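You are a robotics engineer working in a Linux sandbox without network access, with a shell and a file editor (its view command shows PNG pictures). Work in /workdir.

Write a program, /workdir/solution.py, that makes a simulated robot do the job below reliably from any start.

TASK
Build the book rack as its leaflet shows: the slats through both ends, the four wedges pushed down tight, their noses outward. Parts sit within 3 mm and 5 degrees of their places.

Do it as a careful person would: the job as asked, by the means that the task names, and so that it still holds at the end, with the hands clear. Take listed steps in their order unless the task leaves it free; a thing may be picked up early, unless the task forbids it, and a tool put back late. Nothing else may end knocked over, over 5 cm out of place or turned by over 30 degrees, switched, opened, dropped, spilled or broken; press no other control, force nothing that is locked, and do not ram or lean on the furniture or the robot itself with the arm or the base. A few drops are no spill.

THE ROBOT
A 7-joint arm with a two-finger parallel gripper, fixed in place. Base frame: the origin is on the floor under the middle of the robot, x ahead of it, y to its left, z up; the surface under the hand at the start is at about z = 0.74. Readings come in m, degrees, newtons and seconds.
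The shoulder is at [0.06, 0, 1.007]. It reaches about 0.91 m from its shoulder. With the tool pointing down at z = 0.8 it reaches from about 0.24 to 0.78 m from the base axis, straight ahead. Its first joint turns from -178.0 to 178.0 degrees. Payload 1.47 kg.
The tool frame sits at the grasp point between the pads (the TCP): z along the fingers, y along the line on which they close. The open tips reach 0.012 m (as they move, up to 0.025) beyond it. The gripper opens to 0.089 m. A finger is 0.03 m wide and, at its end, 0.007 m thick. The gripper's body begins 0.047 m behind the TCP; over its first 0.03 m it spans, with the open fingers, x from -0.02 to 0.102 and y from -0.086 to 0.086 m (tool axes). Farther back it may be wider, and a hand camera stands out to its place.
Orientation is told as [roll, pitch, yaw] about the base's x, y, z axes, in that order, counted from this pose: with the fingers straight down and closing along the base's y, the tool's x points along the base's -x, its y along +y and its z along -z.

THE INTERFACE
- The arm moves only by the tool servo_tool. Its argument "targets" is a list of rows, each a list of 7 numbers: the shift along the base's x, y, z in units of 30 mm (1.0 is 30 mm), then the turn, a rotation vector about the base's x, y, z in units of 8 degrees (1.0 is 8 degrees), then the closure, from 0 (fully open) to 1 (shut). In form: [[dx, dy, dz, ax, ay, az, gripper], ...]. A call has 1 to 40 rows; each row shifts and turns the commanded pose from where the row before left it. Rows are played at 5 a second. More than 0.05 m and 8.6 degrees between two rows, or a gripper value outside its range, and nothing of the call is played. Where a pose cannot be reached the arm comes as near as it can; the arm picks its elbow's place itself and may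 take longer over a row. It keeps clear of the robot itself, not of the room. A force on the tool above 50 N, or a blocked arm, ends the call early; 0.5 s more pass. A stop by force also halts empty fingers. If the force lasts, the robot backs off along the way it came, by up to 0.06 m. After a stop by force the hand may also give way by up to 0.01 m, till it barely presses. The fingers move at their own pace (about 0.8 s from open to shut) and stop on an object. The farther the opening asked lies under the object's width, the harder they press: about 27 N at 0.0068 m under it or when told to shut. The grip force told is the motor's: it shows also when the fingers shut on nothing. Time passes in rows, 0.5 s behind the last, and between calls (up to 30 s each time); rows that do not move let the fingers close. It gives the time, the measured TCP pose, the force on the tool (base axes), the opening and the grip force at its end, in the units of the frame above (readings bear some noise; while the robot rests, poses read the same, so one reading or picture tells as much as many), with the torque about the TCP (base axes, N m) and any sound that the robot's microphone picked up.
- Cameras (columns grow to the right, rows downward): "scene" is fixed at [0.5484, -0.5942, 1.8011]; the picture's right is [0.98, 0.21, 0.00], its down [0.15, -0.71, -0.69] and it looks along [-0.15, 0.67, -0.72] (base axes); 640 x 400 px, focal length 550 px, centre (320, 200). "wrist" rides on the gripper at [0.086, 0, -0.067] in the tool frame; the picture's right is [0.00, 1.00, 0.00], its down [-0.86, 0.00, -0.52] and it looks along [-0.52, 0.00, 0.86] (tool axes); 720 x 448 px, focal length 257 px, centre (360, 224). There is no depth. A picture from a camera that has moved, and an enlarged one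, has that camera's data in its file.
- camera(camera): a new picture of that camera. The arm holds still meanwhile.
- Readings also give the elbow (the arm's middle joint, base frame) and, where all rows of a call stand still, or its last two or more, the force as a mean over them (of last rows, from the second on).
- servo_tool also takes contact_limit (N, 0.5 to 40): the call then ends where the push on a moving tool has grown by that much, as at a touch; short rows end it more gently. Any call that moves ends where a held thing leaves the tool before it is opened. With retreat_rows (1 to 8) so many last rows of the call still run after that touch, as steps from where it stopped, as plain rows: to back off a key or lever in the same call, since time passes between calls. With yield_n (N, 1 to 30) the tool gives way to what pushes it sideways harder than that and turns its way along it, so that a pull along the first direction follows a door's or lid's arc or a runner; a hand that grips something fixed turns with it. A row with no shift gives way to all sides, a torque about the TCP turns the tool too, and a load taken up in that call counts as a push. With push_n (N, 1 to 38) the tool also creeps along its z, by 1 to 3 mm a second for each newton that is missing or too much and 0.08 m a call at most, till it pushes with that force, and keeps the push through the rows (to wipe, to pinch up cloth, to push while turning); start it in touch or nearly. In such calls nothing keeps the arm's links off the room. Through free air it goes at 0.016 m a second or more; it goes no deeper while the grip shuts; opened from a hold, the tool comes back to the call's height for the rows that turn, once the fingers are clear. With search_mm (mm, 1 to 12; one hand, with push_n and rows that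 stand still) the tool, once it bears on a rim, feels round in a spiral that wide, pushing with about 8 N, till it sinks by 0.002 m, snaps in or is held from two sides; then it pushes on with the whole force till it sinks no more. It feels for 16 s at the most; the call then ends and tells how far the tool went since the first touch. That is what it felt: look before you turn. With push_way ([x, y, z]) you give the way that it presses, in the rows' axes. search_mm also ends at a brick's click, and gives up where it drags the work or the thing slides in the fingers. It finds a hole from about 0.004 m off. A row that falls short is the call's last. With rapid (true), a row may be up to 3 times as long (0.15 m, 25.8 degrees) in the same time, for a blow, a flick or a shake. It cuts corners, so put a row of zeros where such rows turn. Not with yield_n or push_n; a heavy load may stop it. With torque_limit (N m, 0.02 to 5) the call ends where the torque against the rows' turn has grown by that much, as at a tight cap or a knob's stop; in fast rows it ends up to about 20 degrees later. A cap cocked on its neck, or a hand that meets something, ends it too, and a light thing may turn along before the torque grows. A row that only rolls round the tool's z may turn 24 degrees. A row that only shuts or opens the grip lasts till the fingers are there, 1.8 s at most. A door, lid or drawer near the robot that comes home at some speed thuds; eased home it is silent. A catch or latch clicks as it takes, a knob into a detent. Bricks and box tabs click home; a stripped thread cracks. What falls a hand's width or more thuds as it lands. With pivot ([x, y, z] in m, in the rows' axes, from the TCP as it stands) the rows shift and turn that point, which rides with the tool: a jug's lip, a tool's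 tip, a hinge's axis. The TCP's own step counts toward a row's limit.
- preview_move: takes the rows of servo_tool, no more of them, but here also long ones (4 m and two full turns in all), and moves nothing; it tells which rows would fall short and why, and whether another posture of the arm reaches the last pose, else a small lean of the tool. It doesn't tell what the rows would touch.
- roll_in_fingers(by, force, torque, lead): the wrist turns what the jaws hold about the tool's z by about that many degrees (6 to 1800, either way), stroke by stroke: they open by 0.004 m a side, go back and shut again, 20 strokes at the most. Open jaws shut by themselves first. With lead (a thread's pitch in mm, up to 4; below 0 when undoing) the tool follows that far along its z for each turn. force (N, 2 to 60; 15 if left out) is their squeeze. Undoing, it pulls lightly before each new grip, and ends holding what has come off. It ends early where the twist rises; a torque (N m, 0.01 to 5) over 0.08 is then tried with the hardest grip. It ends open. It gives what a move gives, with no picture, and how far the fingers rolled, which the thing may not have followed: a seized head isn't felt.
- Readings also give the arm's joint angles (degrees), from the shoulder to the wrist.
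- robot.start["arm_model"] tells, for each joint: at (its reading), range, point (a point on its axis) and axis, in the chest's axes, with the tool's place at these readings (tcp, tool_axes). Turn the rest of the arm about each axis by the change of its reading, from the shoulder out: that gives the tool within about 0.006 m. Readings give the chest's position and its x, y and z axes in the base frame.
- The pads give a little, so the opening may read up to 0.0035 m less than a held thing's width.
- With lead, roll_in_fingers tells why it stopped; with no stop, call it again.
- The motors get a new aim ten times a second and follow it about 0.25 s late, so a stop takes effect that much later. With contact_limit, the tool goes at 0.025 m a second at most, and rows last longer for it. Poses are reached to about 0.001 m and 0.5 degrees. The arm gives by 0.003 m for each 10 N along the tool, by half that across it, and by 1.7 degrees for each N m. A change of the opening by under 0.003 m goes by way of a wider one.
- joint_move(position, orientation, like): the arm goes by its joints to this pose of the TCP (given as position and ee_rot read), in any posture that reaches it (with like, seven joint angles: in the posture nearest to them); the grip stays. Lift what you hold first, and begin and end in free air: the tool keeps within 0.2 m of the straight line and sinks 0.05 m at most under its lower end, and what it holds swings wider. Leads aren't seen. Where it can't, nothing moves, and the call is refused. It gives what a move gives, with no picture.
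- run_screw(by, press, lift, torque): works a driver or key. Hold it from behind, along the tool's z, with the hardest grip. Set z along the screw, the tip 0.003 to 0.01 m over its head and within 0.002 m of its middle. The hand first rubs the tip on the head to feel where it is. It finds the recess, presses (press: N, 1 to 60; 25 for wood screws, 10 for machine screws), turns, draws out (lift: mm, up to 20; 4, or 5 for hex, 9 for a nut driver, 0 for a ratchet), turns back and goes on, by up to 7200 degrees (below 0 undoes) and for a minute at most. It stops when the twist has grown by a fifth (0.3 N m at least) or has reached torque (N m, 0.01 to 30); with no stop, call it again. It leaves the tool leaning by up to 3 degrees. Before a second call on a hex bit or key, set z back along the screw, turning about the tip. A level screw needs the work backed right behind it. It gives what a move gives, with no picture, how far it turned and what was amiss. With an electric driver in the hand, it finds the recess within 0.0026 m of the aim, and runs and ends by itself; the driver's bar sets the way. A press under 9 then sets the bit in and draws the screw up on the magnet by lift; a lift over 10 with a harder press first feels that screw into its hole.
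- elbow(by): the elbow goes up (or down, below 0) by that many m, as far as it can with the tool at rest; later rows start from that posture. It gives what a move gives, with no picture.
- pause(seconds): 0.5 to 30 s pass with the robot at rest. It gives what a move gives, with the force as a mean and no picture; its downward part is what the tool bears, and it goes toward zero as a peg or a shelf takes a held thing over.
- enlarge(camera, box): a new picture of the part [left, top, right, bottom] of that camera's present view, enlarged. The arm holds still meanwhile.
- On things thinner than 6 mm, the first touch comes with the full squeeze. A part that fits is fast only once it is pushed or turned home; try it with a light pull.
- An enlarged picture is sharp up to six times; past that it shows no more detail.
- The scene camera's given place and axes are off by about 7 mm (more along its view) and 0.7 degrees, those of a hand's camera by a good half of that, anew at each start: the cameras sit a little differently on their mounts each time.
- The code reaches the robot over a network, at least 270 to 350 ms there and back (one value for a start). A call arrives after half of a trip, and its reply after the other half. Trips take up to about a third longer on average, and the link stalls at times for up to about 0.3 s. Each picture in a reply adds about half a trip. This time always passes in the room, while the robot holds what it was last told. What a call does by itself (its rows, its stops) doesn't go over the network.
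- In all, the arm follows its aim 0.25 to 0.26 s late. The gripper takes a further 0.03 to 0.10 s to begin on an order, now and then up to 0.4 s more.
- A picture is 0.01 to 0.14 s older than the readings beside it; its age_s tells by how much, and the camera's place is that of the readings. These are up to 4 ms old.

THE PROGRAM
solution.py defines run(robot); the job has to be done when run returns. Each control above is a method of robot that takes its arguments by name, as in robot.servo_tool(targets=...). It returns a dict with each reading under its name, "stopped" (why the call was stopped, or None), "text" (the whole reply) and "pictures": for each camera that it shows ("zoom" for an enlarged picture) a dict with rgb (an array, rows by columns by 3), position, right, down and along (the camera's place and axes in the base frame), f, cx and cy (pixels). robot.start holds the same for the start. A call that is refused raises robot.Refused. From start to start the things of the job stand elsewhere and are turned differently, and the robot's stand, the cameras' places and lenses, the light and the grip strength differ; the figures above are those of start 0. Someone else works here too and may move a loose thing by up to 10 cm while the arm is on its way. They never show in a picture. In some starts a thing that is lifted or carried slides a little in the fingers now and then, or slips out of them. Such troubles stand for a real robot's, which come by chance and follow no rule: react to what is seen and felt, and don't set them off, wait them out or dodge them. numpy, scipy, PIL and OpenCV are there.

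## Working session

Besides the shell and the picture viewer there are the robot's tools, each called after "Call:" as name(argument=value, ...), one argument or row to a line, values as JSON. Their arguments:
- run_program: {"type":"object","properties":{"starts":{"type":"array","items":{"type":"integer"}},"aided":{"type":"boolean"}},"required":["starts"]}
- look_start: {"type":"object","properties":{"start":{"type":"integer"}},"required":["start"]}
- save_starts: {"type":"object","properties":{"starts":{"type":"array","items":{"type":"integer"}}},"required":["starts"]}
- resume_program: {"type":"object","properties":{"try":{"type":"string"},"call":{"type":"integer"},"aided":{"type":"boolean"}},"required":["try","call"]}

Start 0 reads:
time_s: 0.0
position: [0.2025, 0.3502, 1.0347]
ee_rot: [0.0, -0.1, 0.0]
wrist_force: [-0.3, -0.7, -0.1]
ft_torque: [-0.01, 0.02, 0.02]
width: 0.0889
gripper_force: 0.1
joint angles: [63.7, -19.6, 3.6, 125.4, 1.2, 74.2, -113.2]
elbow: [0.0361, -0.0416, 1.3022]
chest position: [0.0, 0.0, 1.007]
chest axes: [[1.0, 0.0, 0.0], [0.0, 1.0, 0.0], [0.0, 0.0, 1.0]]
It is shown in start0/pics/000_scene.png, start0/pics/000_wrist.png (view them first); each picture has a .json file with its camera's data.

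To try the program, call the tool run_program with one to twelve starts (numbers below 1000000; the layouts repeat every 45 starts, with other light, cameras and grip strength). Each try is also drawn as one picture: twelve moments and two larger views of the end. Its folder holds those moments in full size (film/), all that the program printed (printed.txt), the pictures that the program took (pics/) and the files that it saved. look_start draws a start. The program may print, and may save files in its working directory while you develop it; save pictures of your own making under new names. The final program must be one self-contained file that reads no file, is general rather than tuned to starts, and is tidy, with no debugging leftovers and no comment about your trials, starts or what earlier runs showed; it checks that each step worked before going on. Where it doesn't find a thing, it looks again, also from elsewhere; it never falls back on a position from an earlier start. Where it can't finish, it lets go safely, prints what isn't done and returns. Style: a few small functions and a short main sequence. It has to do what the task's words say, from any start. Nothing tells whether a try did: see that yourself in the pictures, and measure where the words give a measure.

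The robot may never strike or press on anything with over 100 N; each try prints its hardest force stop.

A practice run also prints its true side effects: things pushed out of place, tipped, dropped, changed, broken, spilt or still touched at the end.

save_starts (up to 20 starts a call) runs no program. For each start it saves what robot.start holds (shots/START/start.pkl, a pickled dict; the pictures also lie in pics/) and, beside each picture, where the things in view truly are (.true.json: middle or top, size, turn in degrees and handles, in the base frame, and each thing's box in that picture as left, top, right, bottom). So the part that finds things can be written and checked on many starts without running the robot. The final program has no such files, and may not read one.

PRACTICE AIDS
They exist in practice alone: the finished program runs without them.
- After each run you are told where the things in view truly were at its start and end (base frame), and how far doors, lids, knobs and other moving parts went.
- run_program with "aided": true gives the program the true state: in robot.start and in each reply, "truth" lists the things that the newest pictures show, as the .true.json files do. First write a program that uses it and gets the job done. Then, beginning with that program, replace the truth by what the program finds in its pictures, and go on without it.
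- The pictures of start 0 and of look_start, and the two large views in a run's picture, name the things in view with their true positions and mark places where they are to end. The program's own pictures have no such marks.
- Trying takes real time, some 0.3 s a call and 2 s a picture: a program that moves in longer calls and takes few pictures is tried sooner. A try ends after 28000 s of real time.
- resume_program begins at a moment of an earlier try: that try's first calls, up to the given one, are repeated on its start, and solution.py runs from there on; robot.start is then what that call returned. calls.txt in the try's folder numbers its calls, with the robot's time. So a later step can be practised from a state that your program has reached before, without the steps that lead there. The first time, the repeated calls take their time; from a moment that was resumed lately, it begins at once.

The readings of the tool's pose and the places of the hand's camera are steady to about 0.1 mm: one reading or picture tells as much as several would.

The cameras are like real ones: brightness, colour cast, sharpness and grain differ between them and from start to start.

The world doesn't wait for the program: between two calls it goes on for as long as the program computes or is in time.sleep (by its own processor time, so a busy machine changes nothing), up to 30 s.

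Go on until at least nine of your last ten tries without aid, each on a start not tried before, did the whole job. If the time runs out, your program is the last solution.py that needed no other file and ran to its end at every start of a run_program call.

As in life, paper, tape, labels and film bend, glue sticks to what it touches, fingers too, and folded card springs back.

```bash
cd /workdir; ls -laR . | head -50; cat start0/pics/*.json; nproc; free -g; python3 -c "import cv2, scipy, numpy; print(cv2.__version__, scipy.__version__, numpy.__version__)"
```

```text
.:
total 16
drwxr-xr-x  4 agent agent 4096 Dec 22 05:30 .
drwxr-xr-x 22 root  root  4096 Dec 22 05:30 ..
drwxr-xr-x  2 agent agent 4096 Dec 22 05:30 pics
drwxr-xr-x  3 agent agent 4096 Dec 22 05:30 start0

./pics:
total 8
drwxr-xr-x 2 agent agent 4096 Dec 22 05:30 .
drwxr-xr-x 4 agent agent 4096 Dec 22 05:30 ..

./start0:
total 12
drwxr-xr-x 3 agent agent 4096 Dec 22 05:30 .
drwxr-xr-x 4 agent agent 4096 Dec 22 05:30 ..
drwxr-xr-x 2 agent agent 4096 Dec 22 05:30 pics

./start0/pics:
total 820
drwxr-xr-x 2 agent agent   4096 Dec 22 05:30 .
drwxr-xr-x 3 agent agent   4096 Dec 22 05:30 ..
-rw-r--r-- 1 agent agent    197 Jan  1  1970 000_scene.json
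-rw-r--r-- 1 agent agent 353587 Jan  1  1970 000_scene.png
-rw-r--r-- 1 agent agent    197 Jan  1  1970 000_wrist.json
-rw-r--r-- 1 agent agent 463909 Jan  1  1970 000_wrist.png
{"position": [0.5484, -0.5942, 1.8011], "right": [0.9776, 0.2105, 0.0], "down": [0.1524, -0.7078, -0.6898], "along": [-0.1452, 0.6743, -0.724], "f": 549.5, "cx": 320.0, "cy": 200.0, "age_s": 0.021}{"position": [0.1162, 0.3504, 1.1023], "right": [-0.0003, 1.0, -0.0021], "down": [0.8561, 0.0013, 0.5168], "along": [0.5168, -0.0016, -0.8561], "f": 257.4, "cx": 360.0, "cy": 224.0, "age_s": 0.014}2
               total        used        free      shared  buff/cache   available
Mem:               3           0           3           0           0           3
Swap:              0           0           0
4.12.0 1.16.1 2.3.5
```

View /workdir/start0/pics/000_scene.png

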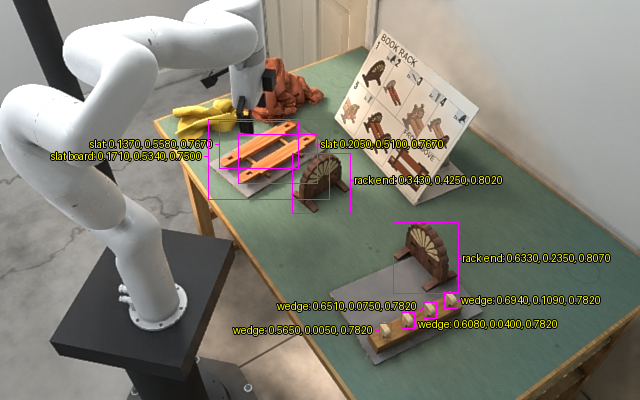

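View /workdir/start0/pics/000_wrist.png

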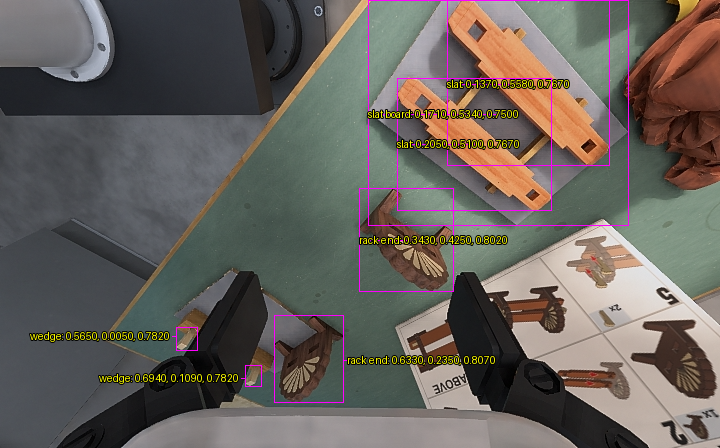

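Call:
save_starts(
  starts=[0,1,2,3,4,5,6,7,8,9,10,11,12,13,14,15,16,17,18,19],
)

```text
shots/0: start.pkl, pics/000_scene.true.json, pics/000_wrist.true.json
shots/1: start.pkl, pics/000_scene.true.json, pics/000_wrist.true.json
shots/2: start.pkl, pics/000_scene.true.json, pics/000_wrist.true.json
shots/3: start.pkl, pics/000_scene.true.json, pics/000_wrist.true.json
shots/4: start.pkl, pics/000_scene.true.json, pics/000_wrist.true.json
shots/5: start.pkl, pics/000_scene.true.json, pics/000_wrist.true.json
shots/6: start.pkl, pics/000_scene.true.json, pics/000_wrist.true.json
shots/7: start.pkl, pics/000_scene.true.json, pics/000_wrist.true.json
shots/8: start.pkl, pics/000_scene.true.json, pics/000_wrist.true.json
shots/9: start.pkl, pics/000_scene.true.json, pics/000_wrist.true.json
shots/10: start.pkl, pics/000_scene.true.json, pics/000_wrist.true.json
shots/11: start.pkl, pics/000_scene.true.json, pics/000_wrist.true.json
shots/12: start.pkl, pics/000_scene.true.json, pics/000_wrist.true.json
shots/13: start.pkl, pics/000_scene.true.json, pics/000_wrist.true.json
shots/14: start.pkl, pics/000_scene.true.json, pics/000_wrist.true.json
shots/15: start.pkl, pics/000_scene.true.json, pics/000_wrist.true.json
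shots/16: start.pkl, pics/000_scene.true.json, pics/000_wrist.true.json
shots/17: start.pkl, pics/000_scene.true.json, pics/000_wrist.true.json
shots/18: start.pkl, pics/000_scene.true.json, pics/000_wrist.true.json
shots/19: start.pkl, pics/000_scene.true.json, pics/000_wrist.true.json
```

Call:
look_start(
  start=1,
)

```text
time_s: 0.0
position: [0.2047, 0.377, 1.0262]
ee_rot: [0.0, 0.0, 0.0]
wrist_force: [0.2, 0.0, 0.2]
ft_torque: [-0.02, -0.02, 0.0]
width: 0.0889
gripper_force: 0.1
joint angles: [68.8, -14.4, 0.2, 122.2, 0.0, 72.2, -111.1]
elbow: [0.052, -0.0207, 1.3041]
chest position: [0.0001, -0.0, 1.0071]
chest axes: [[1.0, 0.0, 0.0], [0.0, 1.0, 0.0], [0.0, 0.0, 1.0]]
pictures: runs/002_start1/pics/000_scene.png, runs/002_start1/pics/000_wrist.png
```

```bash
cd /workdir; cat shots/0/pics/*.true.json; ls shots/0/pics; python3 -c "
import pickle
d=pickle.load(open('shots/0/start.pkl','rb'))
for k,v in d.items():
    if k!='pictures': print(k, v)
for k,v in d['pictures'].items():
    print(k, {a:(b if a!='rgb' else b.shape) for a,b in v.items()})
"; pip list 2>/dev/null
```

```text
{"time_s": 0.0, "things": [{"name": "rack end", "centre": [0.343, 0.425, 0.802], "size": [0.09, 0.135, 0.124], "yaw": 143.0, "tilt": 0, "foot_top_z": [0.74, 0.864], "box": [292, 153, 350, 213]}, {"name": "rack end", "centre": [0.633, 0.235, 0.807], "size": [0.09, 0.135, 0.124], "yaw": 41.0, "tilt": 5, "foot_top_z": [0.74, 0.874], "box": [393, 222, 458, 293]}, {"name": "slat", "centre": [0.137, 0.558, 0.767], "size": [0.27, 0.042, 0.012], "yaw": 55.0, "tilt": 0, "foot_top_z": [0.761, 0.773], "box": [219, 121, 298, 168]}, {"name": "slat", "centre": [0.205, 0.51, 0.767], "size": [0.27, 0.042, 0.012], "yaw": 55.0, "tilt": 0, "foot_top_z": [0.761, 0.773], "box": [238, 134, 317, 183]},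 {"name": "wedge", "centre": [0.565, 0.005, 0.782], "size": [0.025, 0.012, 0.064], "yaw": -51.0, "tilt": 1, "foot_top_z": [0.75, 0.814], "box": [379, 323, 391, 339]}, {"name": "wedge", "centre": [0.608, 0.04, 0.782], "size": [0.025, 0.012, 0.064], "yaw": -51.0, "tilt": 1, "foot_top_z": [0.75, 0.814], "box": [401, 312, 414, 328]}, {"name": "wedge", "centre": [0.651, 0.075, 0.782], "size": [0.025, 0.012, 0.064], "yaw": -51.0, "tilt": 1, "foot_top_z": [0.75, 0.814], "box": [423, 302, 436, 318]}, {"name": "wedge", "centre": [0.694, 0.109, 0.782], "size": [0.025, 0.012, 0.064], "yaw": -51.0, "tilt": 1, "foot_top_z": [0.75, 0.814], "box": [444, 292, 457, 308]}, {"name": "slat board", "centre": [0.171, 0.534, 0.75], "size": [0.18, 0.3, 0.021], "yaw": -35.0, "tilt": 0, "foot_top_z": [0.74, 0.761], "box": [208, 119, 329, 199]}]}{"time_s": 0.0, "things": [{"name": "rack end", "centre": [0.343, 0.425, 0.802], "size": [0.09, 0.135, 0.124], "yaw": 143.0, "tilt": 0, "foot_top_z": [0.74, 0.864], "box": [359, 188, 453, 291]}, {"name": "rack end", "centre": [0.633, 0.235, 0.807], "size": [0.09, 0.135, 0.124], "yaw": 41.0, "tilt": 5, "foot_top_z": [0.74, 0.874], "box": [274, 315, 343, 402]}, {"name": "slat", "centre": [0.137, 0.558, 0.767], "size": [0.27, 0.042, 0.012], "yaw": 55.0, "tilt": 0, "foot_top_z": [0.761, 0.773], "box": [447, 0, 609, 165]}, {"name": "slat", "centre": [0.205, 0.51, 0.767], "size": [0.27, 0.042, 0.012], "yaw": 55.0, "tilt": 0, "foot_top_z": [0.761, 0.773], "box": [397, 78, 551, 210]}, {"name": "wedge", "centre": [0.565, 0.005, 0.782], "size": [0.025, 0.012, 0.064], "yaw": -51.0, "tilt": 1, "foot_top_z": [0.75, 0.814], "box": [176, 327, 197, 350]}, {"name": "wedge", "centre": [0.608, 0.04, 0.782], "size": [0.025, 0.012, 0.064], "yaw": -51.0, "tilt": 1, "foot_top_z":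 [0.75, 0.814]}, {"name": "wedge", "centre": [0.651, 0.075, 0.782], "size": [0.025, 0.012, 0.064], "yaw": -51.0, "tilt": 1, "foot_top_z": [0.75, 0.814]}, {"name": "wedge", "centre": [0.694, 0.109, 0.782], "size": [0.025, 0.012, 0.064], "yaw": -51.0, "tilt": 1, "foot_top_z": [0.75, 0.814], "box": [245, 365, 261, 386]}, {"name": "slat board", "centre": [0.171, 0.534, 0.75], "size": [0.18, 0.3, 0.021], "yaw": -35.0, "tilt": 0, "foot_top_z": [0.74, 0.761], "box": [368, 0, 628, 225]}]}000_scene.json
000_scene.png
000_scene.true.json
000_wrist.json
000_wrist.png
000_wrist.true.json
stopped None
text time_s: 0.0
position: [0.2025, 0.3502, 1.0347]
ee_rot: [0.0, -0.1, 0.0]
wrist_force: [-0.3, -0.7, -0.1]
ft_torque: [-0.01, 0.02, 0.02]
width: 0.0889
gripper_force: 0.1
joint angles: [63.7, -19.6, 3.6, 125.4, 1.2, 74.2, -113.2]
elbow: [0.0361, -0.0416, 1.3022]
chest position: [0.0, 0.0, 1.007]
chest axes: [[1.0, 0.0, 0.0], [0.0, 1.0, 0.0], [0.0, 0.0, 1.0]]
time_s 0.0
position [0.2025, 0.3502, 1.0347]
ee_rot [0.0, -0.1, 0.0]
wrist_force [-0.3, -0.7, -0.1]
ft_torque [-0.01, 0.02, 0.02]
width 0.0889
gripper_force 0.1
joint angles [63.7, -19.6, 3.6, 125.4, 1.2, 74.2, -113.2]
elbow [0.0361, -0.0416, 1.3022]
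chest position [0.0, 0.0, 1.007]
chest axes [[1.0, 0.0, 0.0], [0.0, 1.0, 0.0], [0.0, 0.0, 1.0]]
arm_model {'at': [63.73, -19.56, 3.58, 125.38, 1.18, 74.16, -113.2], 'range': [[-175.0, 175.0], [-116.0, 118.0], [-175.0, 175.0], [-3.0, 181.0], [-175.0, 175.0], [-95.0, 178.0], [-175.0, 175.0]], 'point': [[0.06, 0.0, 0.0], [0.06, 0.0, 0.0], [0.0166, -0.088, 0.2761], [0.0355, -0.0423, 0.2936], [0.1723, 0.2806, 0.2747], [0.1723, 0.2806, 0.2747], [0.2024, 0.3504, 0.1776]], 'axis': [[0.0, 0.0, 1.0], [-0.8967, 0.4426, 0.0], [-0.1482, -0.3003, 0.9423], [-0.921, 0.389, -0.0209], [0.3796, 0.884, -0.273], [-0.919, 0.3942, -0.0012], [0.001, -0.0005, -1.0]], 'slides': [False, False, False, False, False, False, False], 'tcp': [0.2025, 0.3503, 0.0279], 'tool_axes': [[-1.0, 0.0004, -0.001], [0.0004, 1.0, -0.0005], [0.001, -0.0005, -1.0]]}
scene {'position': array([ 0.5484, -0.5942,  1.8011]), 'right': array([0.9776, 0.2105, 0.    ]), 'down': array([ 0.1524, -0.7078, -0.6898]), 'along': array([-0.1452,  0.6743, -0.724 ]), 'f': 549.5, 'cx': 320.0, 'cy': 200.0, 'age_s': 0.021, 'rgb': (400, 640, 3)}
wrist {'position': array([0.1162, 0.3504, 1.1023]), 'right': array([-3.0e-04,  1.0e+00, -2.1e-03]), 'down': array([0.8561, 0.0013, 0.5168]), 'along': array([ 0.5168, -0.0016, -0.8561]), 'f': 257.4, 'cx': 360.0, 'cy': 224.0, 'age_s': 0.014, 'rgb': (448, 720, 3)}
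```

View /workdir/runs/002_start1/pics/000_scene.png

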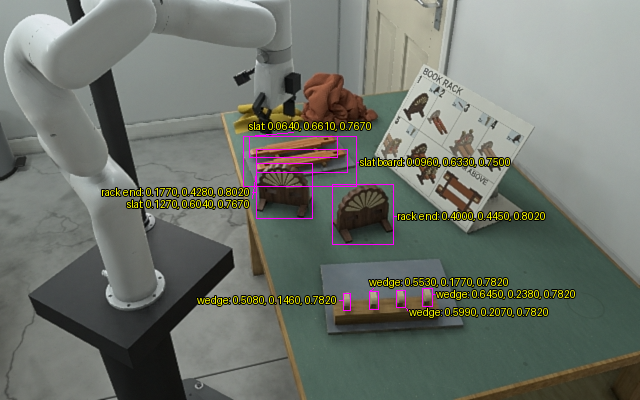

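View /workdir/runs/002_start1/pics/000_wrist.png

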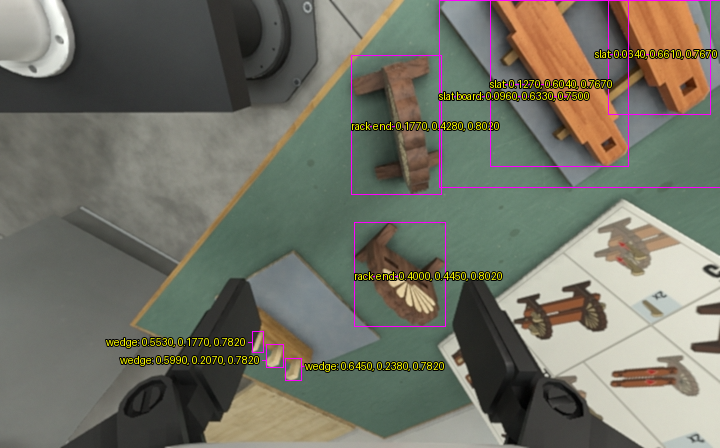

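```bash
cd /workdir; cat > solution.py <<'EOF'
import numpy as np
from PIL import Image
def run(robot):
    for i,(cam,box) in enumerate([("scene",[330,25,490,205]),("scene",[335,30,425,130]),("scene",[400,60,485,160]),("scene",[350,100,460,200]),("scene",[380,210,480,300]),("scene",[280,140,370,220]),("scene",[200,110,330,200]),("scene",[350,270,480,370]),("wrist",[380,0,640,230])]):
        r=robot.enlarge(camera=cam,box=box)
        print(r['text'])
        print({k:{a:(b if a!='rgb' else b.shape) for a,b in v.items()} for k,v in r['pictures'].items()})
EOF
```

```text
(no output)
```

Call:
run_program(
  starts=[0],
  aided=true,
)

```text
start 0: the program ran to its end; ended at 4 s after 9 calls; force stops 0; side effects: none; picture: runs/003_start0/film.png
truly, at the start (base frame, m): rack end middle [0.343, 0.425, 0.802], turned 143.0 degrees; rack end middle [0.633, 0.235, 0.807], turned 41.0 degrees; slat middle [0.137, 0.558, 0.767], turned 55.0 degrees; slat middle [0.205, 0.51, 0.767], turned 55.0 degrees; wedge middle [0.565, 0.005, 0.782], turned -51.0 degrees; wedge middle [0.608, 0.04, 0.782], turned -51.0 degrees; wedge middle [0.651, 0.075, 0.782], turned -51.0 degrees; wedge middle [0.694, 0.109, 0.782], turned -51.0 degrees; slat board middle [0.171, 0.534, 0.75], turned -35.0 degrees
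truly, at the end (base frame, m): rack end middle [0.343, 0.425, 0.802], turned 143.0 degrees; rack end middle [0.633, 0.235, 0.807], turned 41.0 degrees; slat middle [0.137, 0.558, 0.767], turned 55.0 degrees; slat middle [0.205, 0.51, 0.767], turned 55.0 degrees; wedge middle [0.565, 0.005, 0.782], turned -51.0 degrees; wedge middle [0.608, 0.04, 0.782], turned -51.0 degrees; wedge middle [0.651, 0.075, 0.782], turned -51.0 degrees; wedge middle [0.694, 0.109, 0.782], turned -51.0 degrees; slat board middle [0.171, 0.534, 0.75], turned -35.0 degrees
 times; it has an f, cx and cy of its own
{'zoom': {'position': array([ 0.5484, -0.5942,  1.8011]), 'right': array([0.9776, 0.2105, 0.    ]), 'down': array([ 0.1524, -0.7078, -0.6898]), 'along': array([-0.1452,  0.6743, -0.724 ]), 'f': 2198.0, 'cx': 80.0, 'cy': 680.0, 'age_s': 0.016, 'rgb': (400, 640, 3)}}
4.00 times; it has an f, cx and cy of its own
{'zoom': {'position': array([ 0.5484, -0.5942,  1.8011]), 'right': array([0.9776, 0.2105, 0.    ]), 'down': array([ 0.1524, -0.7078, -0.6898]), 'along': array([-0.1452,  0.6743, -0.724 ]), 'f': 2198.0, 'cx': -170.0, 'cy': 560.0, 'age_s': 0.044, 'rgb': (400, 640, 3)}}
4.00 times; it has an f, cx and cy of its own
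{'zoom': {'position': array([ 0.5484, -0.5942,  1.8011]), 'right': array([0.9776, 0.2105, 0.    ]), 'down': array([ 0.1524, -0.7078, -0.6898]), 'along': array([-0.1452,  0.6743, -0.724 ]), 'f': 2198.0, 'cx': -20.0, 'cy': 400.0, 'age_s': 0.039, 'rgb': (400, 640, 3)}}
4.44 times; it has an f, cx and cy of its own
{'zoom': {'position': array([ 0.5484, -0.5942,  1.8011]), 'right': array([0.9776, 0.2105, 0.    ]), 'down': array([ 0.1524, -0.7078, -0.6898]), 'along': array([-0.1452,  0.6743, -0.724 ]), 'f': 2442.2, 'cx': -168.9, 'cy': -44.4, 'age_s': 0.021, 'rgb': (400, 640, 3)}}
5.00 times; it has an f, cx and cy of its own
{'zoom': {'position': array([ 0.5484, -0.5942,  1.8011]), 'right': array([0.9776, 0.2105, 0.    ]), 'down': array([ 0.1524, -0.7078, -0.6898]), 'along': array([-0.1452,  0.6743, -0.724 ]), 'f': 2747.5, 'cx': 295.0, 'cy': 300.0, 'age_s': 0.025, 'rgb': (400, 640, 3)}}
4.44 times; it has an f, cx and cy of its own
{'zoom': {'position': array([ 0.5484, -0.5942,  1.8011]), 'right': array([0.9776, 0.2105, 0.    ]), 'down': array([ 0.1524, -0.7078, -0.6898]), 'along': array([-0.1452,  0.6743, -0.724 ]), 'f': 2442.2, 'cx': 564.4, 'cy': 400.0, 'age_s': 0.044, 'rgb': (400, 640, 3)}}
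4.00 times; it has an f, cx and cy of its own
{'zoom': {'position': array([ 0.5484, -0.5942,  1.8011]), 'right': array([0.9776, 0.2105, 0.    ]), 'down': array([ 0.1524, -0.7078, -0.6898]), 'along': array([-0.1452,  0.6743, -0.724 ]), 'f': 2198.0, 'cx': -60.0, 'cy': -280.0, 'age_s': 0.028, 'rgb': (400, 640, 3)}}
1.95 times; it has an f, cx and cy of its own
{'zoom': {'position': array([0.1161, 0.3504, 1.1023]), 'right': array([-3.0e-04,  1.0e+00, -2.1e-03]), 'down': array([0.8561, 0.0013, 0.5168]), 'along': array([ 0.5168, -0.0017, -0.8561]), 'f': 501.4, 'cx': 67.8, 'cy': 436.3, 'age_s': 0.036, 'rgb': (448, 720, 3)}}
```

```bash
cd /workdir; ls -R runs/003_start0; cat runs/003_start0/calls.txt; head -30 runs/003_start0/printed.txt
```

```text
runs/003_start0:
calls.txt
film
film.png
pics
printed.txt
solution.py

runs/003_start0/film:
00_0s.png
01_0s.png
02_0s.png
03_0s.png
04_0s.png
05_0s.png
06_4s.png
07_4s.png
08_4s.png
09_4s.png
10_4s.png
11_4s.png

runs/003_start0/pics:
000_scene.json
000_scene.png
000_wrist.json
000_wrist.png
001_zoom.json
001_zoom.png
002_zoom.json
002_zoom.png
003_zoom.json
003_zoom.png
004_zoom.json
004_zoom.png
005_zoom.json
005_zoom.png
006_zoom.json
006_zoom.png
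007_zoom.json
007_zoom.png
008_zoom.json
008_zoom.png
009_zoom.json
009_zoom.png
1 0.2 s enlarge
2 0.7 s enlarge
3 1.1 s enlarge
4 1.6 s enlarge
5 2.1 s enlarge
6 2.5 s enlarge
7 3.0 s enlarge
8 3.4 s enlarge
9 3.9 s enlarge
2.22 times; it has an f, cx and cy of its own
{'zoom': {'position': array([ 0.5484, -0.5942,  1.8011]), 'right': array([0.9776, 0.2105, 0.    ]), 'down': array([ 0.1524, -0.7078, -0.6898]), 'along': array([-0.1452,  0.6743, -0.724 ]), 'f': 1221.1, 'cx': 120.0, 'cy': 388.9, 'age_s': 0.045, 'rgb': (400, 640, 3)}}
4.00 times; it has an f, cx and cy of its own
{'zoom': {'position': array([ 0.5484, -0.5942,  1.8011]), 'right': array([0.9776, 0.2105, 0.    ]), 'down': array([ 0.1524, -0.7078, -0.6898]), 'along': array([-0.1452,  0.6743, -0.724 ]), 'f': 2198.0, 'cx': 80.0, 'cy': 680.0, 'age_s': 0.016, 'rgb': (400, 640, 3)}}
4.00 times; it has an f, cx and cy of its own
{'zoom': {'position': array([ 0.5484, -0.5942,  1.8011]), 'right': array([0.9776, 0.2105, 0.    ]), 'down': array([ 0.1524, -0.7078, -0.6898]), 'along': array([-0.1452,  0.6743, -0.724 ]), 'f': 2198.0, 'cx': -170.0, 'cy': 560.0, 'age_s': 0.044, 'rgb': (400, 640, 3)}}
4.00 times; it has an f, cx and cy of its own
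{'zoom': {'position': array([ 0.5484, -0.5942,  1.8011]), 'right': array([0.9776, 0.2105, 0.    ]), 'down': array([ 0.1524, -0.7078, -0.6898]), 'along': array([-0.1452,  0.6743, -0.724 ]), 'f': 2198.0, 'cx': -20.0, 'cy': 400.0, 'age_s': 0.039, 'rgb': (400, 640, 3)}}
4.44 times; it has an f, cx and cy of its own
{'zoom': {'position': array([ 0.5484, -0.5942,  1.8011]), 'right': array([0.9776, 0.2105, 0.    ]), 'down': array([ 0.1524, -0.7078, -0.6898]), 'along': array([-0.1452,  0.6743, -0.724 ]), 'f': 2442.2, 'cx': -168.9, 'cy': -44.4, 'age_s': 0.021, 'rgb': (400, 640, 3)}}
5.00 times; it has an f, cx and cy of its own
{'zoom': {'position': array([ 0.5484, -0.5942,  1.8011]), 'right': array([0.9776, 0.2105, 0.    ]), 'down': array([ 0.1524, -0.7078, -0.6898]), 'along': array([-0.1452,  0.6743, -0.724 ]), 'f': 2747.5, 'cx': 295.0, 'cy': 300.0, 'age_s': 0.025, 'rgb': (400, 640, 3)}}
4.44 times; it has an f, cx and cy of its own
{'zoom': {'position': array([ 0.5484, -0.5942,  1.8011]), 'right': array([0.9776, 0.2105, 0.    ]), 'down': array([ 0.1524, -0.7078, -0.6898]), 'along': array([-0.1452,  0.6743, -0.724 ]), 'f': 2442.2, 'cx': 564.4, 'cy': 400.0, 'age_s': 0.044, 'rgb': (400, 640, 3)}}
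4.00 times; it has an f, cx and cy of its own
{'zoom': {'position': array([ 0.5484, -0.5942,  1.8011]), 'right': array([0.9776, 0.2105, 0.    ]), 'down': array([ 0.1524, -0.7078, -0.6898]), 'along': array([-0.1452,  0.6743, -0.724 ]), 'f': 2198.0, 'cx': -60.0, 'cy': -280.0, 'age_s': 0.028, 'rgb': (400, 640, 3)}}
1.95 times; it has an f, cx and cy of its own
{'zoom': {'position': array([0.1161, 0.3504, 1.1023]), 'right': array([-3.0e-04,  1.0e+00, -2.1e-03]), 'down': array([0.8561, 0.0013, 0.5168]), 'along': array([ 0.5168, -0.0017, -0.8561]), 'f': 501.4, 'cx': 67.8, 'cy': 436.3, 'age_s': 0.036, 'rgb': (448, 720, 3)}}
```

View /workdir/runs/003_start0/pics/001_zoom.png

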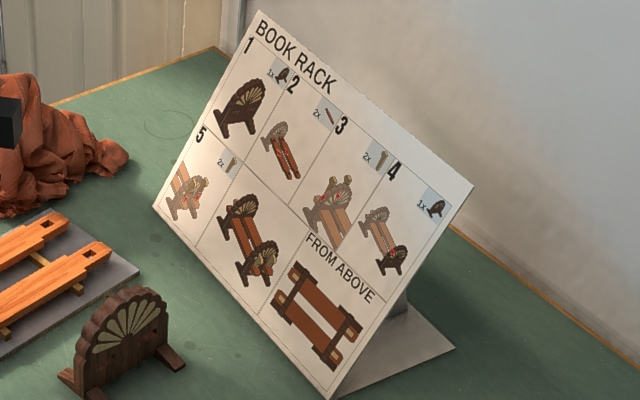

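View /workdir/runs/003_start0/film.png

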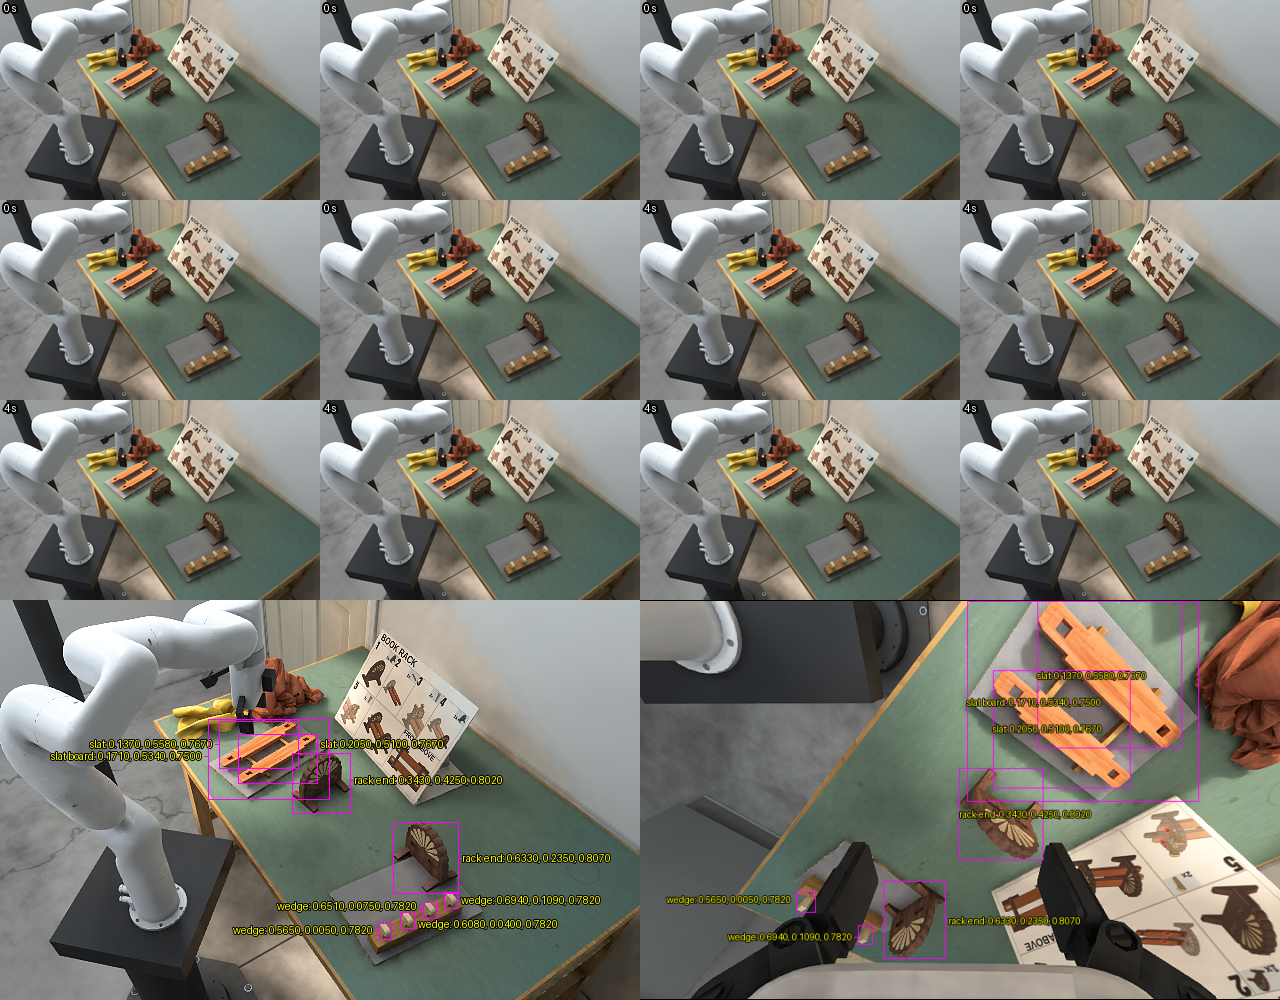

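```bash
cd /workdir; cat > mont.py <<'EOF'
import sys
from PIL import Image
def mont(files,out,cols=2,scale=1.0):
    ims=[Image.open(f).convert('RGB') for f in files]
    if scale!=1: ims=[i.resize((int(i.width*scale),int(i.height*scale)),Image.LANCZOS) for i in ims]
    w=max(i.width for i in ims);h=max(i.height for i in ims)
    rows=(len(ims)+cols-1)//cols
    M=Image.new('RGB',(w*cols,h*rows))
    for k,i in enumerate(ims): M.paste(i,((k%cols)*w,(k//cols)*h))
    M.save(out)
if __name__=='__main__':
    mont(sys.argv[4:],sys.argv[1],int(sys.argv[2]),float(sys.argv[3]))
EOF
python3 mont.py /tmp/m.png 2 1 runs/003_start0/pics/00[5-8]_zoom.png
```

```text
(no output)
```

View /tmp/m.png

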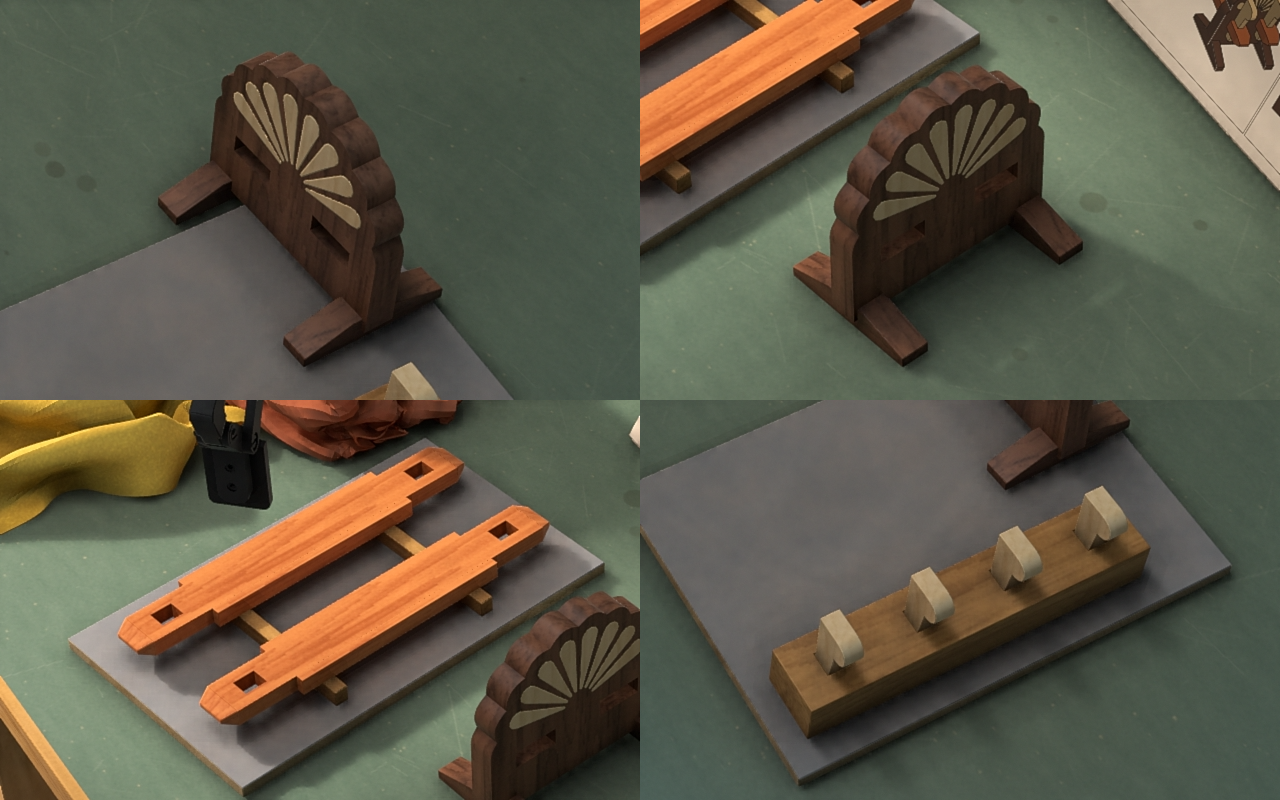

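```bash
cd /workdir; cat > /tmp/rect.py <<'EOF'
import cv2, json, numpy as np
# corners in zoom 1
src=np.float32([[257,9],[474,186],[328,400],[152,205]])
j=json.load(open('runs/003_start0/pics/001_zoom.json'))
n=(src-[j['cx'],j['cy']])/j['f']
W,H=1400,1000
out=np.zeros((H,W,3),np.uint8)
for k in [1,2,3,4]:
    j=json.load(open(f'runs/003_start0/pics/00{k}_zoom.json'))
    im=cv2.imread(f'runs/003_start0/pics/00{k}_zoom.png')
    s=np.float32(n*j['f']+[j['cx'],j['cy']])
    M=cv2.getPerspectiveTransform(s,np.float32([[0,0],[W,0],[W,H],[0,H]]))
    w=cv2.warpPerspective(im,M,(W,H),flags=cv2.INTER_CUBIC)
    m=cv2.warpPerspective(np.ones(im.shape[:2],np.uint8),M,(W,H))
    m=cv2.erode(m,np.ones((9,9)))
    out[m>0]=w[m>0]
cv2.imwrite('/tmp/leaf.png',out)
EOF
python3 /tmp/rect.py
```

```text
(no output)
```

View /tmp/leaf.png

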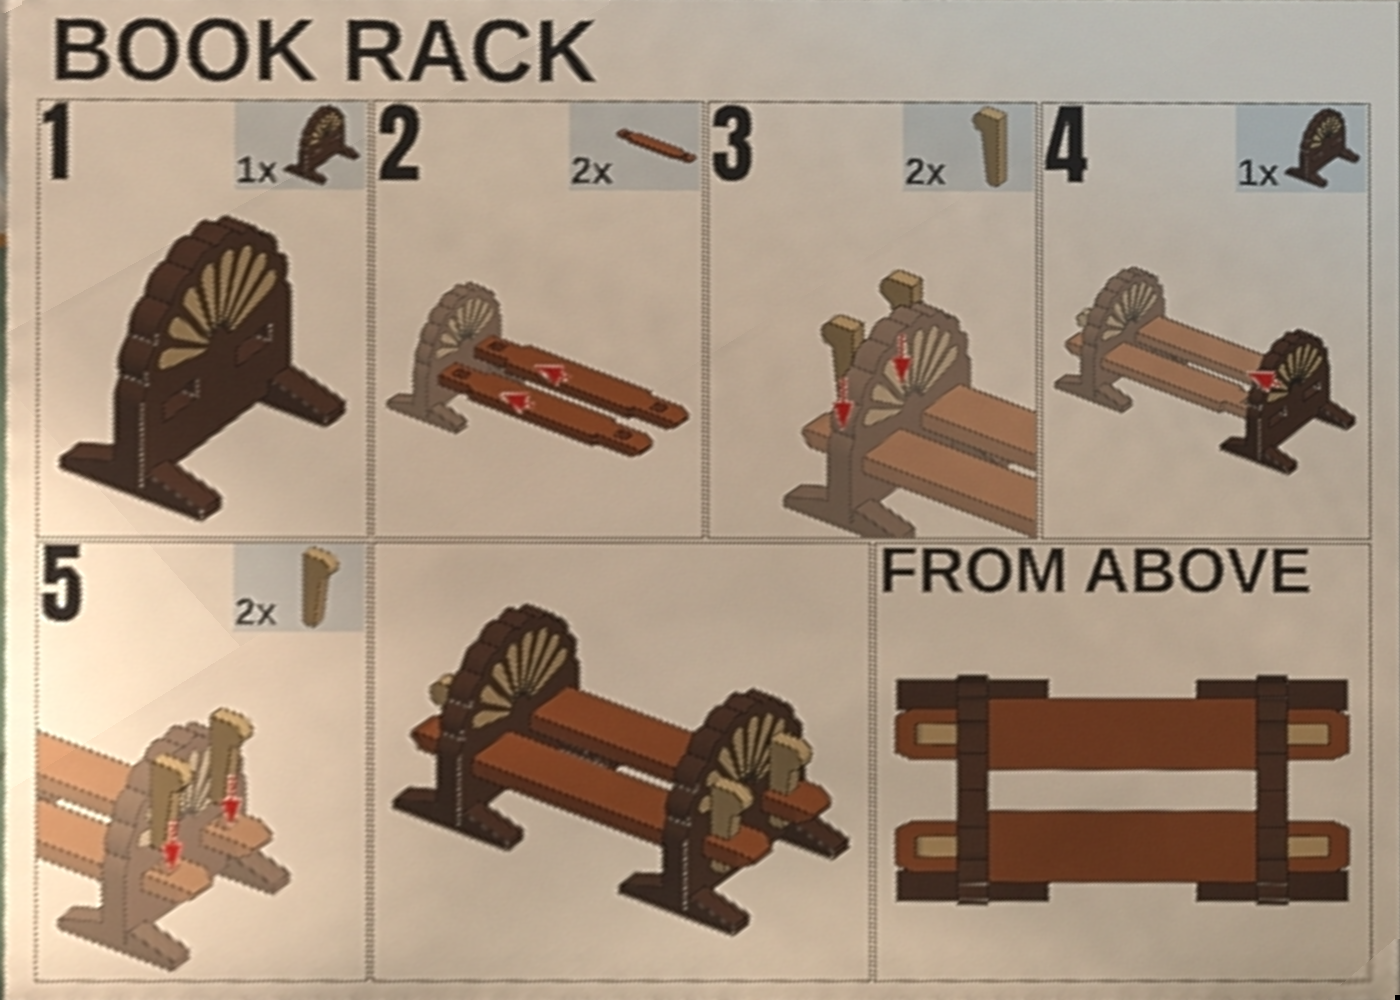

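```bash
cd /workdir; python3 mont.py /tmp/m.png 3 0.9 shots/{2,3,4,5,6,7,8,9,10}/pics/000_scene.png;  python3 mont.py /tmp/m2.png 3 0.9 shots/{11,12,13,14,15,16,17,18,19}/pics/000_scene.png; python3 - <<'EOF'
import json,pickle
for s in range(20):
    t=json.load(open(f'shots/{s}/pics/000_scene.true.json'))['things']
    d=pickle.load(open(f'shots/{s}/start.pkl','rb'))
    print(s, d['position'], d['ee_rot'], d['chest position'], d['pictures']['scene']['position'], d['pictures']['scene']['f'], d['pictures']['wrist']['f'])
    for x in t:
        print('    ',x['name'],x['centre'],x['size'],x['yaw'],x['tilt'],x['foot_top_z']) if s<20 and (x['name']!='wedge' or x is [y for y in t if y['name']=='wedge'][0]) and x['name']!='slat board' else None
EOF
```

```text
0 [0.2025, 0.3502, 1.0347] [0.0, -0.1, 0.0] [0.0, 0.0, 1.007] [ 0.5484 -0.5942  1.8011] 549.5 257.4
     rack end [0.343, 0.425, 0.802] [0.09, 0.135, 0.124] 143.0 0 [0.74, 0.864]
     rack end [0.633, 0.235, 0.807] [0.09, 0.135, 0.124] 41.0 5 [0.74, 0.874]
     slat [0.137, 0.558, 0.767] [0.27, 0.042, 0.012] 55.0 0 [0.761, 0.773]
     slat [0.205, 0.51, 0.767] [0.27, 0.042, 0.012] 55.0 0 [0.761, 0.773]
     wedge [0.565, 0.005, 0.782] [0.025, 0.012, 0.064] -51.0 1 [0.75, 0.814]
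1 [0.2047, 0.377, 1.0262] [0.0, 0.0, 0.0] [0.0001, -0.0, 1.0071] [ 0.833  -0.5404  1.6167] 549.5 257.4
     rack end [0.177, 0.428, 0.802] [0.09, 0.135, 0.124] -74.0 0 [0.74, 0.864]
     rack end [0.4, 0.445, 0.802] [0.09, 0.135, 0.124] -39.0 0 [0.74, 0.864]
     slat [0.064, 0.661, 0.767] [0.27, 0.042, 0.012] 48.0 0 [0.761, 0.773]
     slat [0.127, 0.604, 0.767] [0.27, 0.042, 0.012] 48.0 0 [0.761, 0.773]
     wedge [0.508, 0.146, 0.782] [0.025, 0.012, 0.064] -56.0 1 [0.75, 0.814]
2 [0.3815, 0.2617, 1.064] [0.0, 0.0, 0.0] [-0.0001, -0.0001, 1.0069] [-0.502   0.4424  1.4628] 464.6 257.4
     rack end [0.329, 0.512, 0.802] [0.09, 0.135, 0.124] -45.0 0 [0.74, 0.864]
     rack end [0.434, 0.382, 0.802] [0.09, 0.135, 0.124] 39.0 0 [0.74, 0.864]
     slat [0.055, 0.638, 0.767] [0.27, 0.042, 0.012] 45.0 0 [0.761, 0.773]
     slat [0.15, 0.487, 0.746] [0.27, 0.042, 0.012] 49.0 0 [0.74, 0.752]
     wedge [0.521, 0.027, 0.782] [0.025, 0.012, 0.064] -40.0 1 [0.75, 0.814]
     wedge board [0.535, 0.147, 0.759] [0.2, 0.28, 0.039] -40.0 0 [0.74, 0.779]
3 [0.145, 0.352, 1.0318] [0.0, 0.0, 0.0] [0.0001, 0.0, 1.0068] [ 0.5019 -0.4326  1.4049] 491.1 257.4
     rack end [0.384, 0.406, 0.802] [0.09, 0.135, 0.124] -109.0 0 [0.74, 0.864]
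     rack end [0.647, 0.273, 0.807] [0.09, 0.135, 0.124] 176.0 5 [0.74, 0.874]
     slat [0.237, 0.629, 0.767] [0.27, 0.042, 0.012] 47.0 0 [0.761, 0.773]
     slat [0.299, 0.572, 0.767] [0.27, 0.042, 0.012] 47.0 0 [0.761, 0.773]
     wedge [0.643, 0.042, 0.782] [0.025, 0.012, 0.064] -49.0 1 [0.75, 0.814]
4 [0.4037, 0.3495, 1.0352] [0.0, 0.0, 0.0] [0.0, 0.0, 1.007] [-0.5243  0.3928  1.4616] 510.6 257.4
     rack end [0.33, 0.548, 0.802] [0.09, 0.135, 0.124] -175.0 0 [0.74, 0.864]
     rack end [0.334, 0.311, 0.802] [0.09, 0.135, 0.124] -130.0 0 [0.74, 0.864]
     slat [0.078, 0.66, 0.767] [0.27, 0.042, 0.012] 51.0 0 [0.761, 0.773]
     slat [0.144, 0.607, 0.767] [0.27, 0.042, 0.012] 51.0 0 [0.761, 0.773]
     wedge [0.516, 0.028, 0.782] [0.025, 0.012, 0.064] -29.0 1 [0.75, 0.814]
     wedge board [0.505, 0.148, 0.759] [0.2, 0.28, 0.039] -29.0 0 [0.74, 0.779]
     book rack leaflet [0.514, 0.662, 0.873] [0.42, 0.193, 0.265] -41.0 0 [0.74, 1.005]
5 [0.4341, 0.311, 1.0493] [0.0, 0.0, 0.0] [-0.0, -0.0001, 1.0067] [-0.6224  0.4318  1.6177] 549.5 257.4
     rack end [0.332, 0.45, 0.802] [0.09, 0.135, 0.124] -64.0 0 [0.74, 0.864]
     rack end [0.426, 0.254, 0.802] [0.09, 0.135, 0.124] -95.0 0 [0.74, 0.864]
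     slat [0.179, 0.6, 0.767] [0.27, 0.042, 0.012] 45.0 0 [0.761, 0.773]
     slat [0.239, 0.541, 0.767] [0.27, 0.042, 0.012] 45.0 0 [0.761, 0.773]
     wedge [0.64, 0.057, 0.782] [0.025, 0.012, 0.064] -50.0 1 [0.75, 0.814]
     wedge board [0.673, 0.173, 0.759] [0.2, 0.28, 0.039] -50.0 0 [0.74, 0.779]
6 [0.4598, 0.1583, 1.0484] [0.0, 0.0, 0.0] [-0.0002, 0.0, 1.0071] [-0.1157  0.8403  1.6675] 370.9 257.4
     rack end [0.188, 0.514, 0.802] [0.09, 0.135, 0.124] 100.0 0 [0.74, 0.864]
     rack end [0.34, 0.422, 0.802] [0.09, 0.135, 0.124] 123.0 0 [0.74, 0.864]
     slat [0.077, 0.749, 0.767] [0.27, 0.042, 0.012] 46.0 0 [0.761, 0.773]
     slat [0.286, 0.688, 0.752] [0.27, 0.042, 0.012] 127.0 3 [0.739, 0.765]
     wedge [0.523, 0.2, 0.782] [0.025, 0.012, 0.064] -57.0 1 [0.75, 0.814]
     wedge board [0.57, 0.311, 0.759] [0.2, 0.28, 0.039] -57.0 0 [0.74, 0.779]
7 [0.4427, -0.1102, 1.133] [0.0, 0.0, 0.0] [-0.0, 0.0001, 1.0071] [-0.6015  0.5387  1.658 ] 549.5 257.4
     rack end [0.511, 0.421, 0.802] [0.09, 0.135, 0.124] 62.0 0 [0.74, 0.864]
     rack end [0.502, 0.133, 0.807] [0.09, 0.135, 0.124] -114.0 5 [0.74, 0.874]
     slat [0.205, 0.593, 0.767] [0.27, 0.042, 0.012] 44.0 0 [0.761, 0.773]
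     slat [0.283, 0.449, 0.746] [0.27, 0.042, 0.012] -136.0 0 [0.74, 0.752]
     wedge [0.638, -0.028, 0.782] [0.025, 0.012, 0.064] -43.0 1 [0.75, 0.814]
8 [0.2586, 0.2822, 1.063] [0.0, 0.0, 0.0] [0.0001, -0.0001, 1.0068] [ 0.61   -0.6242  1.6282] 549.5 257.4
     rack end [0.386, 0.427, 0.802] [0.09, 0.135, 0.124] -52.0 0 [0.74, 0.864]
     rack end [0.518, 0.191, 0.811] [0.09, 0.135, 0.124] 119.0 0 [0.749, 0.873]
     slat [0.228, 0.619, 0.767] [0.27, 0.042, 0.012] 41.0 0 [0.761, 0.773]
     slat [0.283, 0.556, 0.767] [0.27, 0.042, 0.012] 41.0 0 [0.761, 0.773]
     wedge [0.602, 0.111, 0.782] [0.025, 0.012, 0.064] -44.0 1 [0.75, 0.814]
9 [0.4132, 0.3384, 1.0461] [0.0, 0.0, 0.0] [-0.0001, -0.0, 1.0068] [-0.4002  0.5324  1.4882] 420.7 257.4
     rack end [0.195, 0.466, 0.802] [0.09, 0.135, 0.124] 49.0 0 [0.74, 0.864]
     rack end [0.416, 0.379, 0.802] [0.09, 0.135, 0.124] -148.0 0 [0.74, 0.864]
     slat [0.093, 0.682, 0.767] [0.27, 0.042, 0.012] 46.0 0 [0.761, 0.773]
     slat [0.154, 0.624, 0.767] [0.27, 0.042, 0.012] 46.0 0 [0.761, 0.773]
     wedge [0.542, 0.109, 0.782] [0.025, 0.012, 0.064] -46.0 1 [0.75, 0.814]
     wedge board [0.567, 0.227, 0.759] [0.2, 0.28, 0.039] -46.0 0 [0.74, 0.779]
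     book rack leaflet [0.493, 0.723, 0.873] [0.42, 0.193, 0.265] -48.0 0 [0.74, 1.005]
10 [0.1334, 0.5111, 1.0619] [0.0, 0.0, 0.0] [-0.0001, 0.0, 1.0071] [ 0.8809 -0.8218  1.9058] 549.5 257.4
     rack end [0.386, 0.392, 0.802] [0.09, 0.135, 0.124] -146.0 0 [0.74, 0.864]
     rack end [0.525, 0.254, 0.807] [0.09, 0.135, 0.124] -69.0 5 [0.74, 0.874]
     slat [0.201, 0.665, 0.767] [0.27, 0.042, 0.012] 64.0 0 [0.761, 0.773]
     slat [0.276, 0.627, 0.767] [0.27, 0.042, 0.012] 64.0 0 [0.761, 0.773]
     wedge [0.619, 0.175, 0.782] [0.025, 0.012, 0.064] -48.0 1 [0.75, 0.814]
11 [0.0645, 0.4775, 1.0808] [0.0, 0.0, 0.0] [0.0, -0.0001, 1.0069] [ 0.5833 -0.1733  1.6546] 394.3 257.4
     rack end [0.357, 0.375, 0.802] [0.09, 0.135, 0.124] -159.0 0 [0.74, 0.864]
     rack end [0.435, 0.126, 0.811] [0.09, 0.135, 0.124] 24.0 0 [0.749, 0.873]
     slat [0.068, 0.64, 0.767] [0.27, 0.042, 0.012] 51.0 0 [0.761, 0.773]
     slat [0.134, 0.587, 0.767] [0.27, 0.042, 0.012] 51.0 0 [0.761, 0.773]
     wedge [0.524, 0.064, 0.782] [0.025, 0.012, 0.064] -47.0 1 [0.75, 0.814]Traceback (most recent call last):
  File "<stdin>", line 7, in <module>
KeyError: 'size'
```

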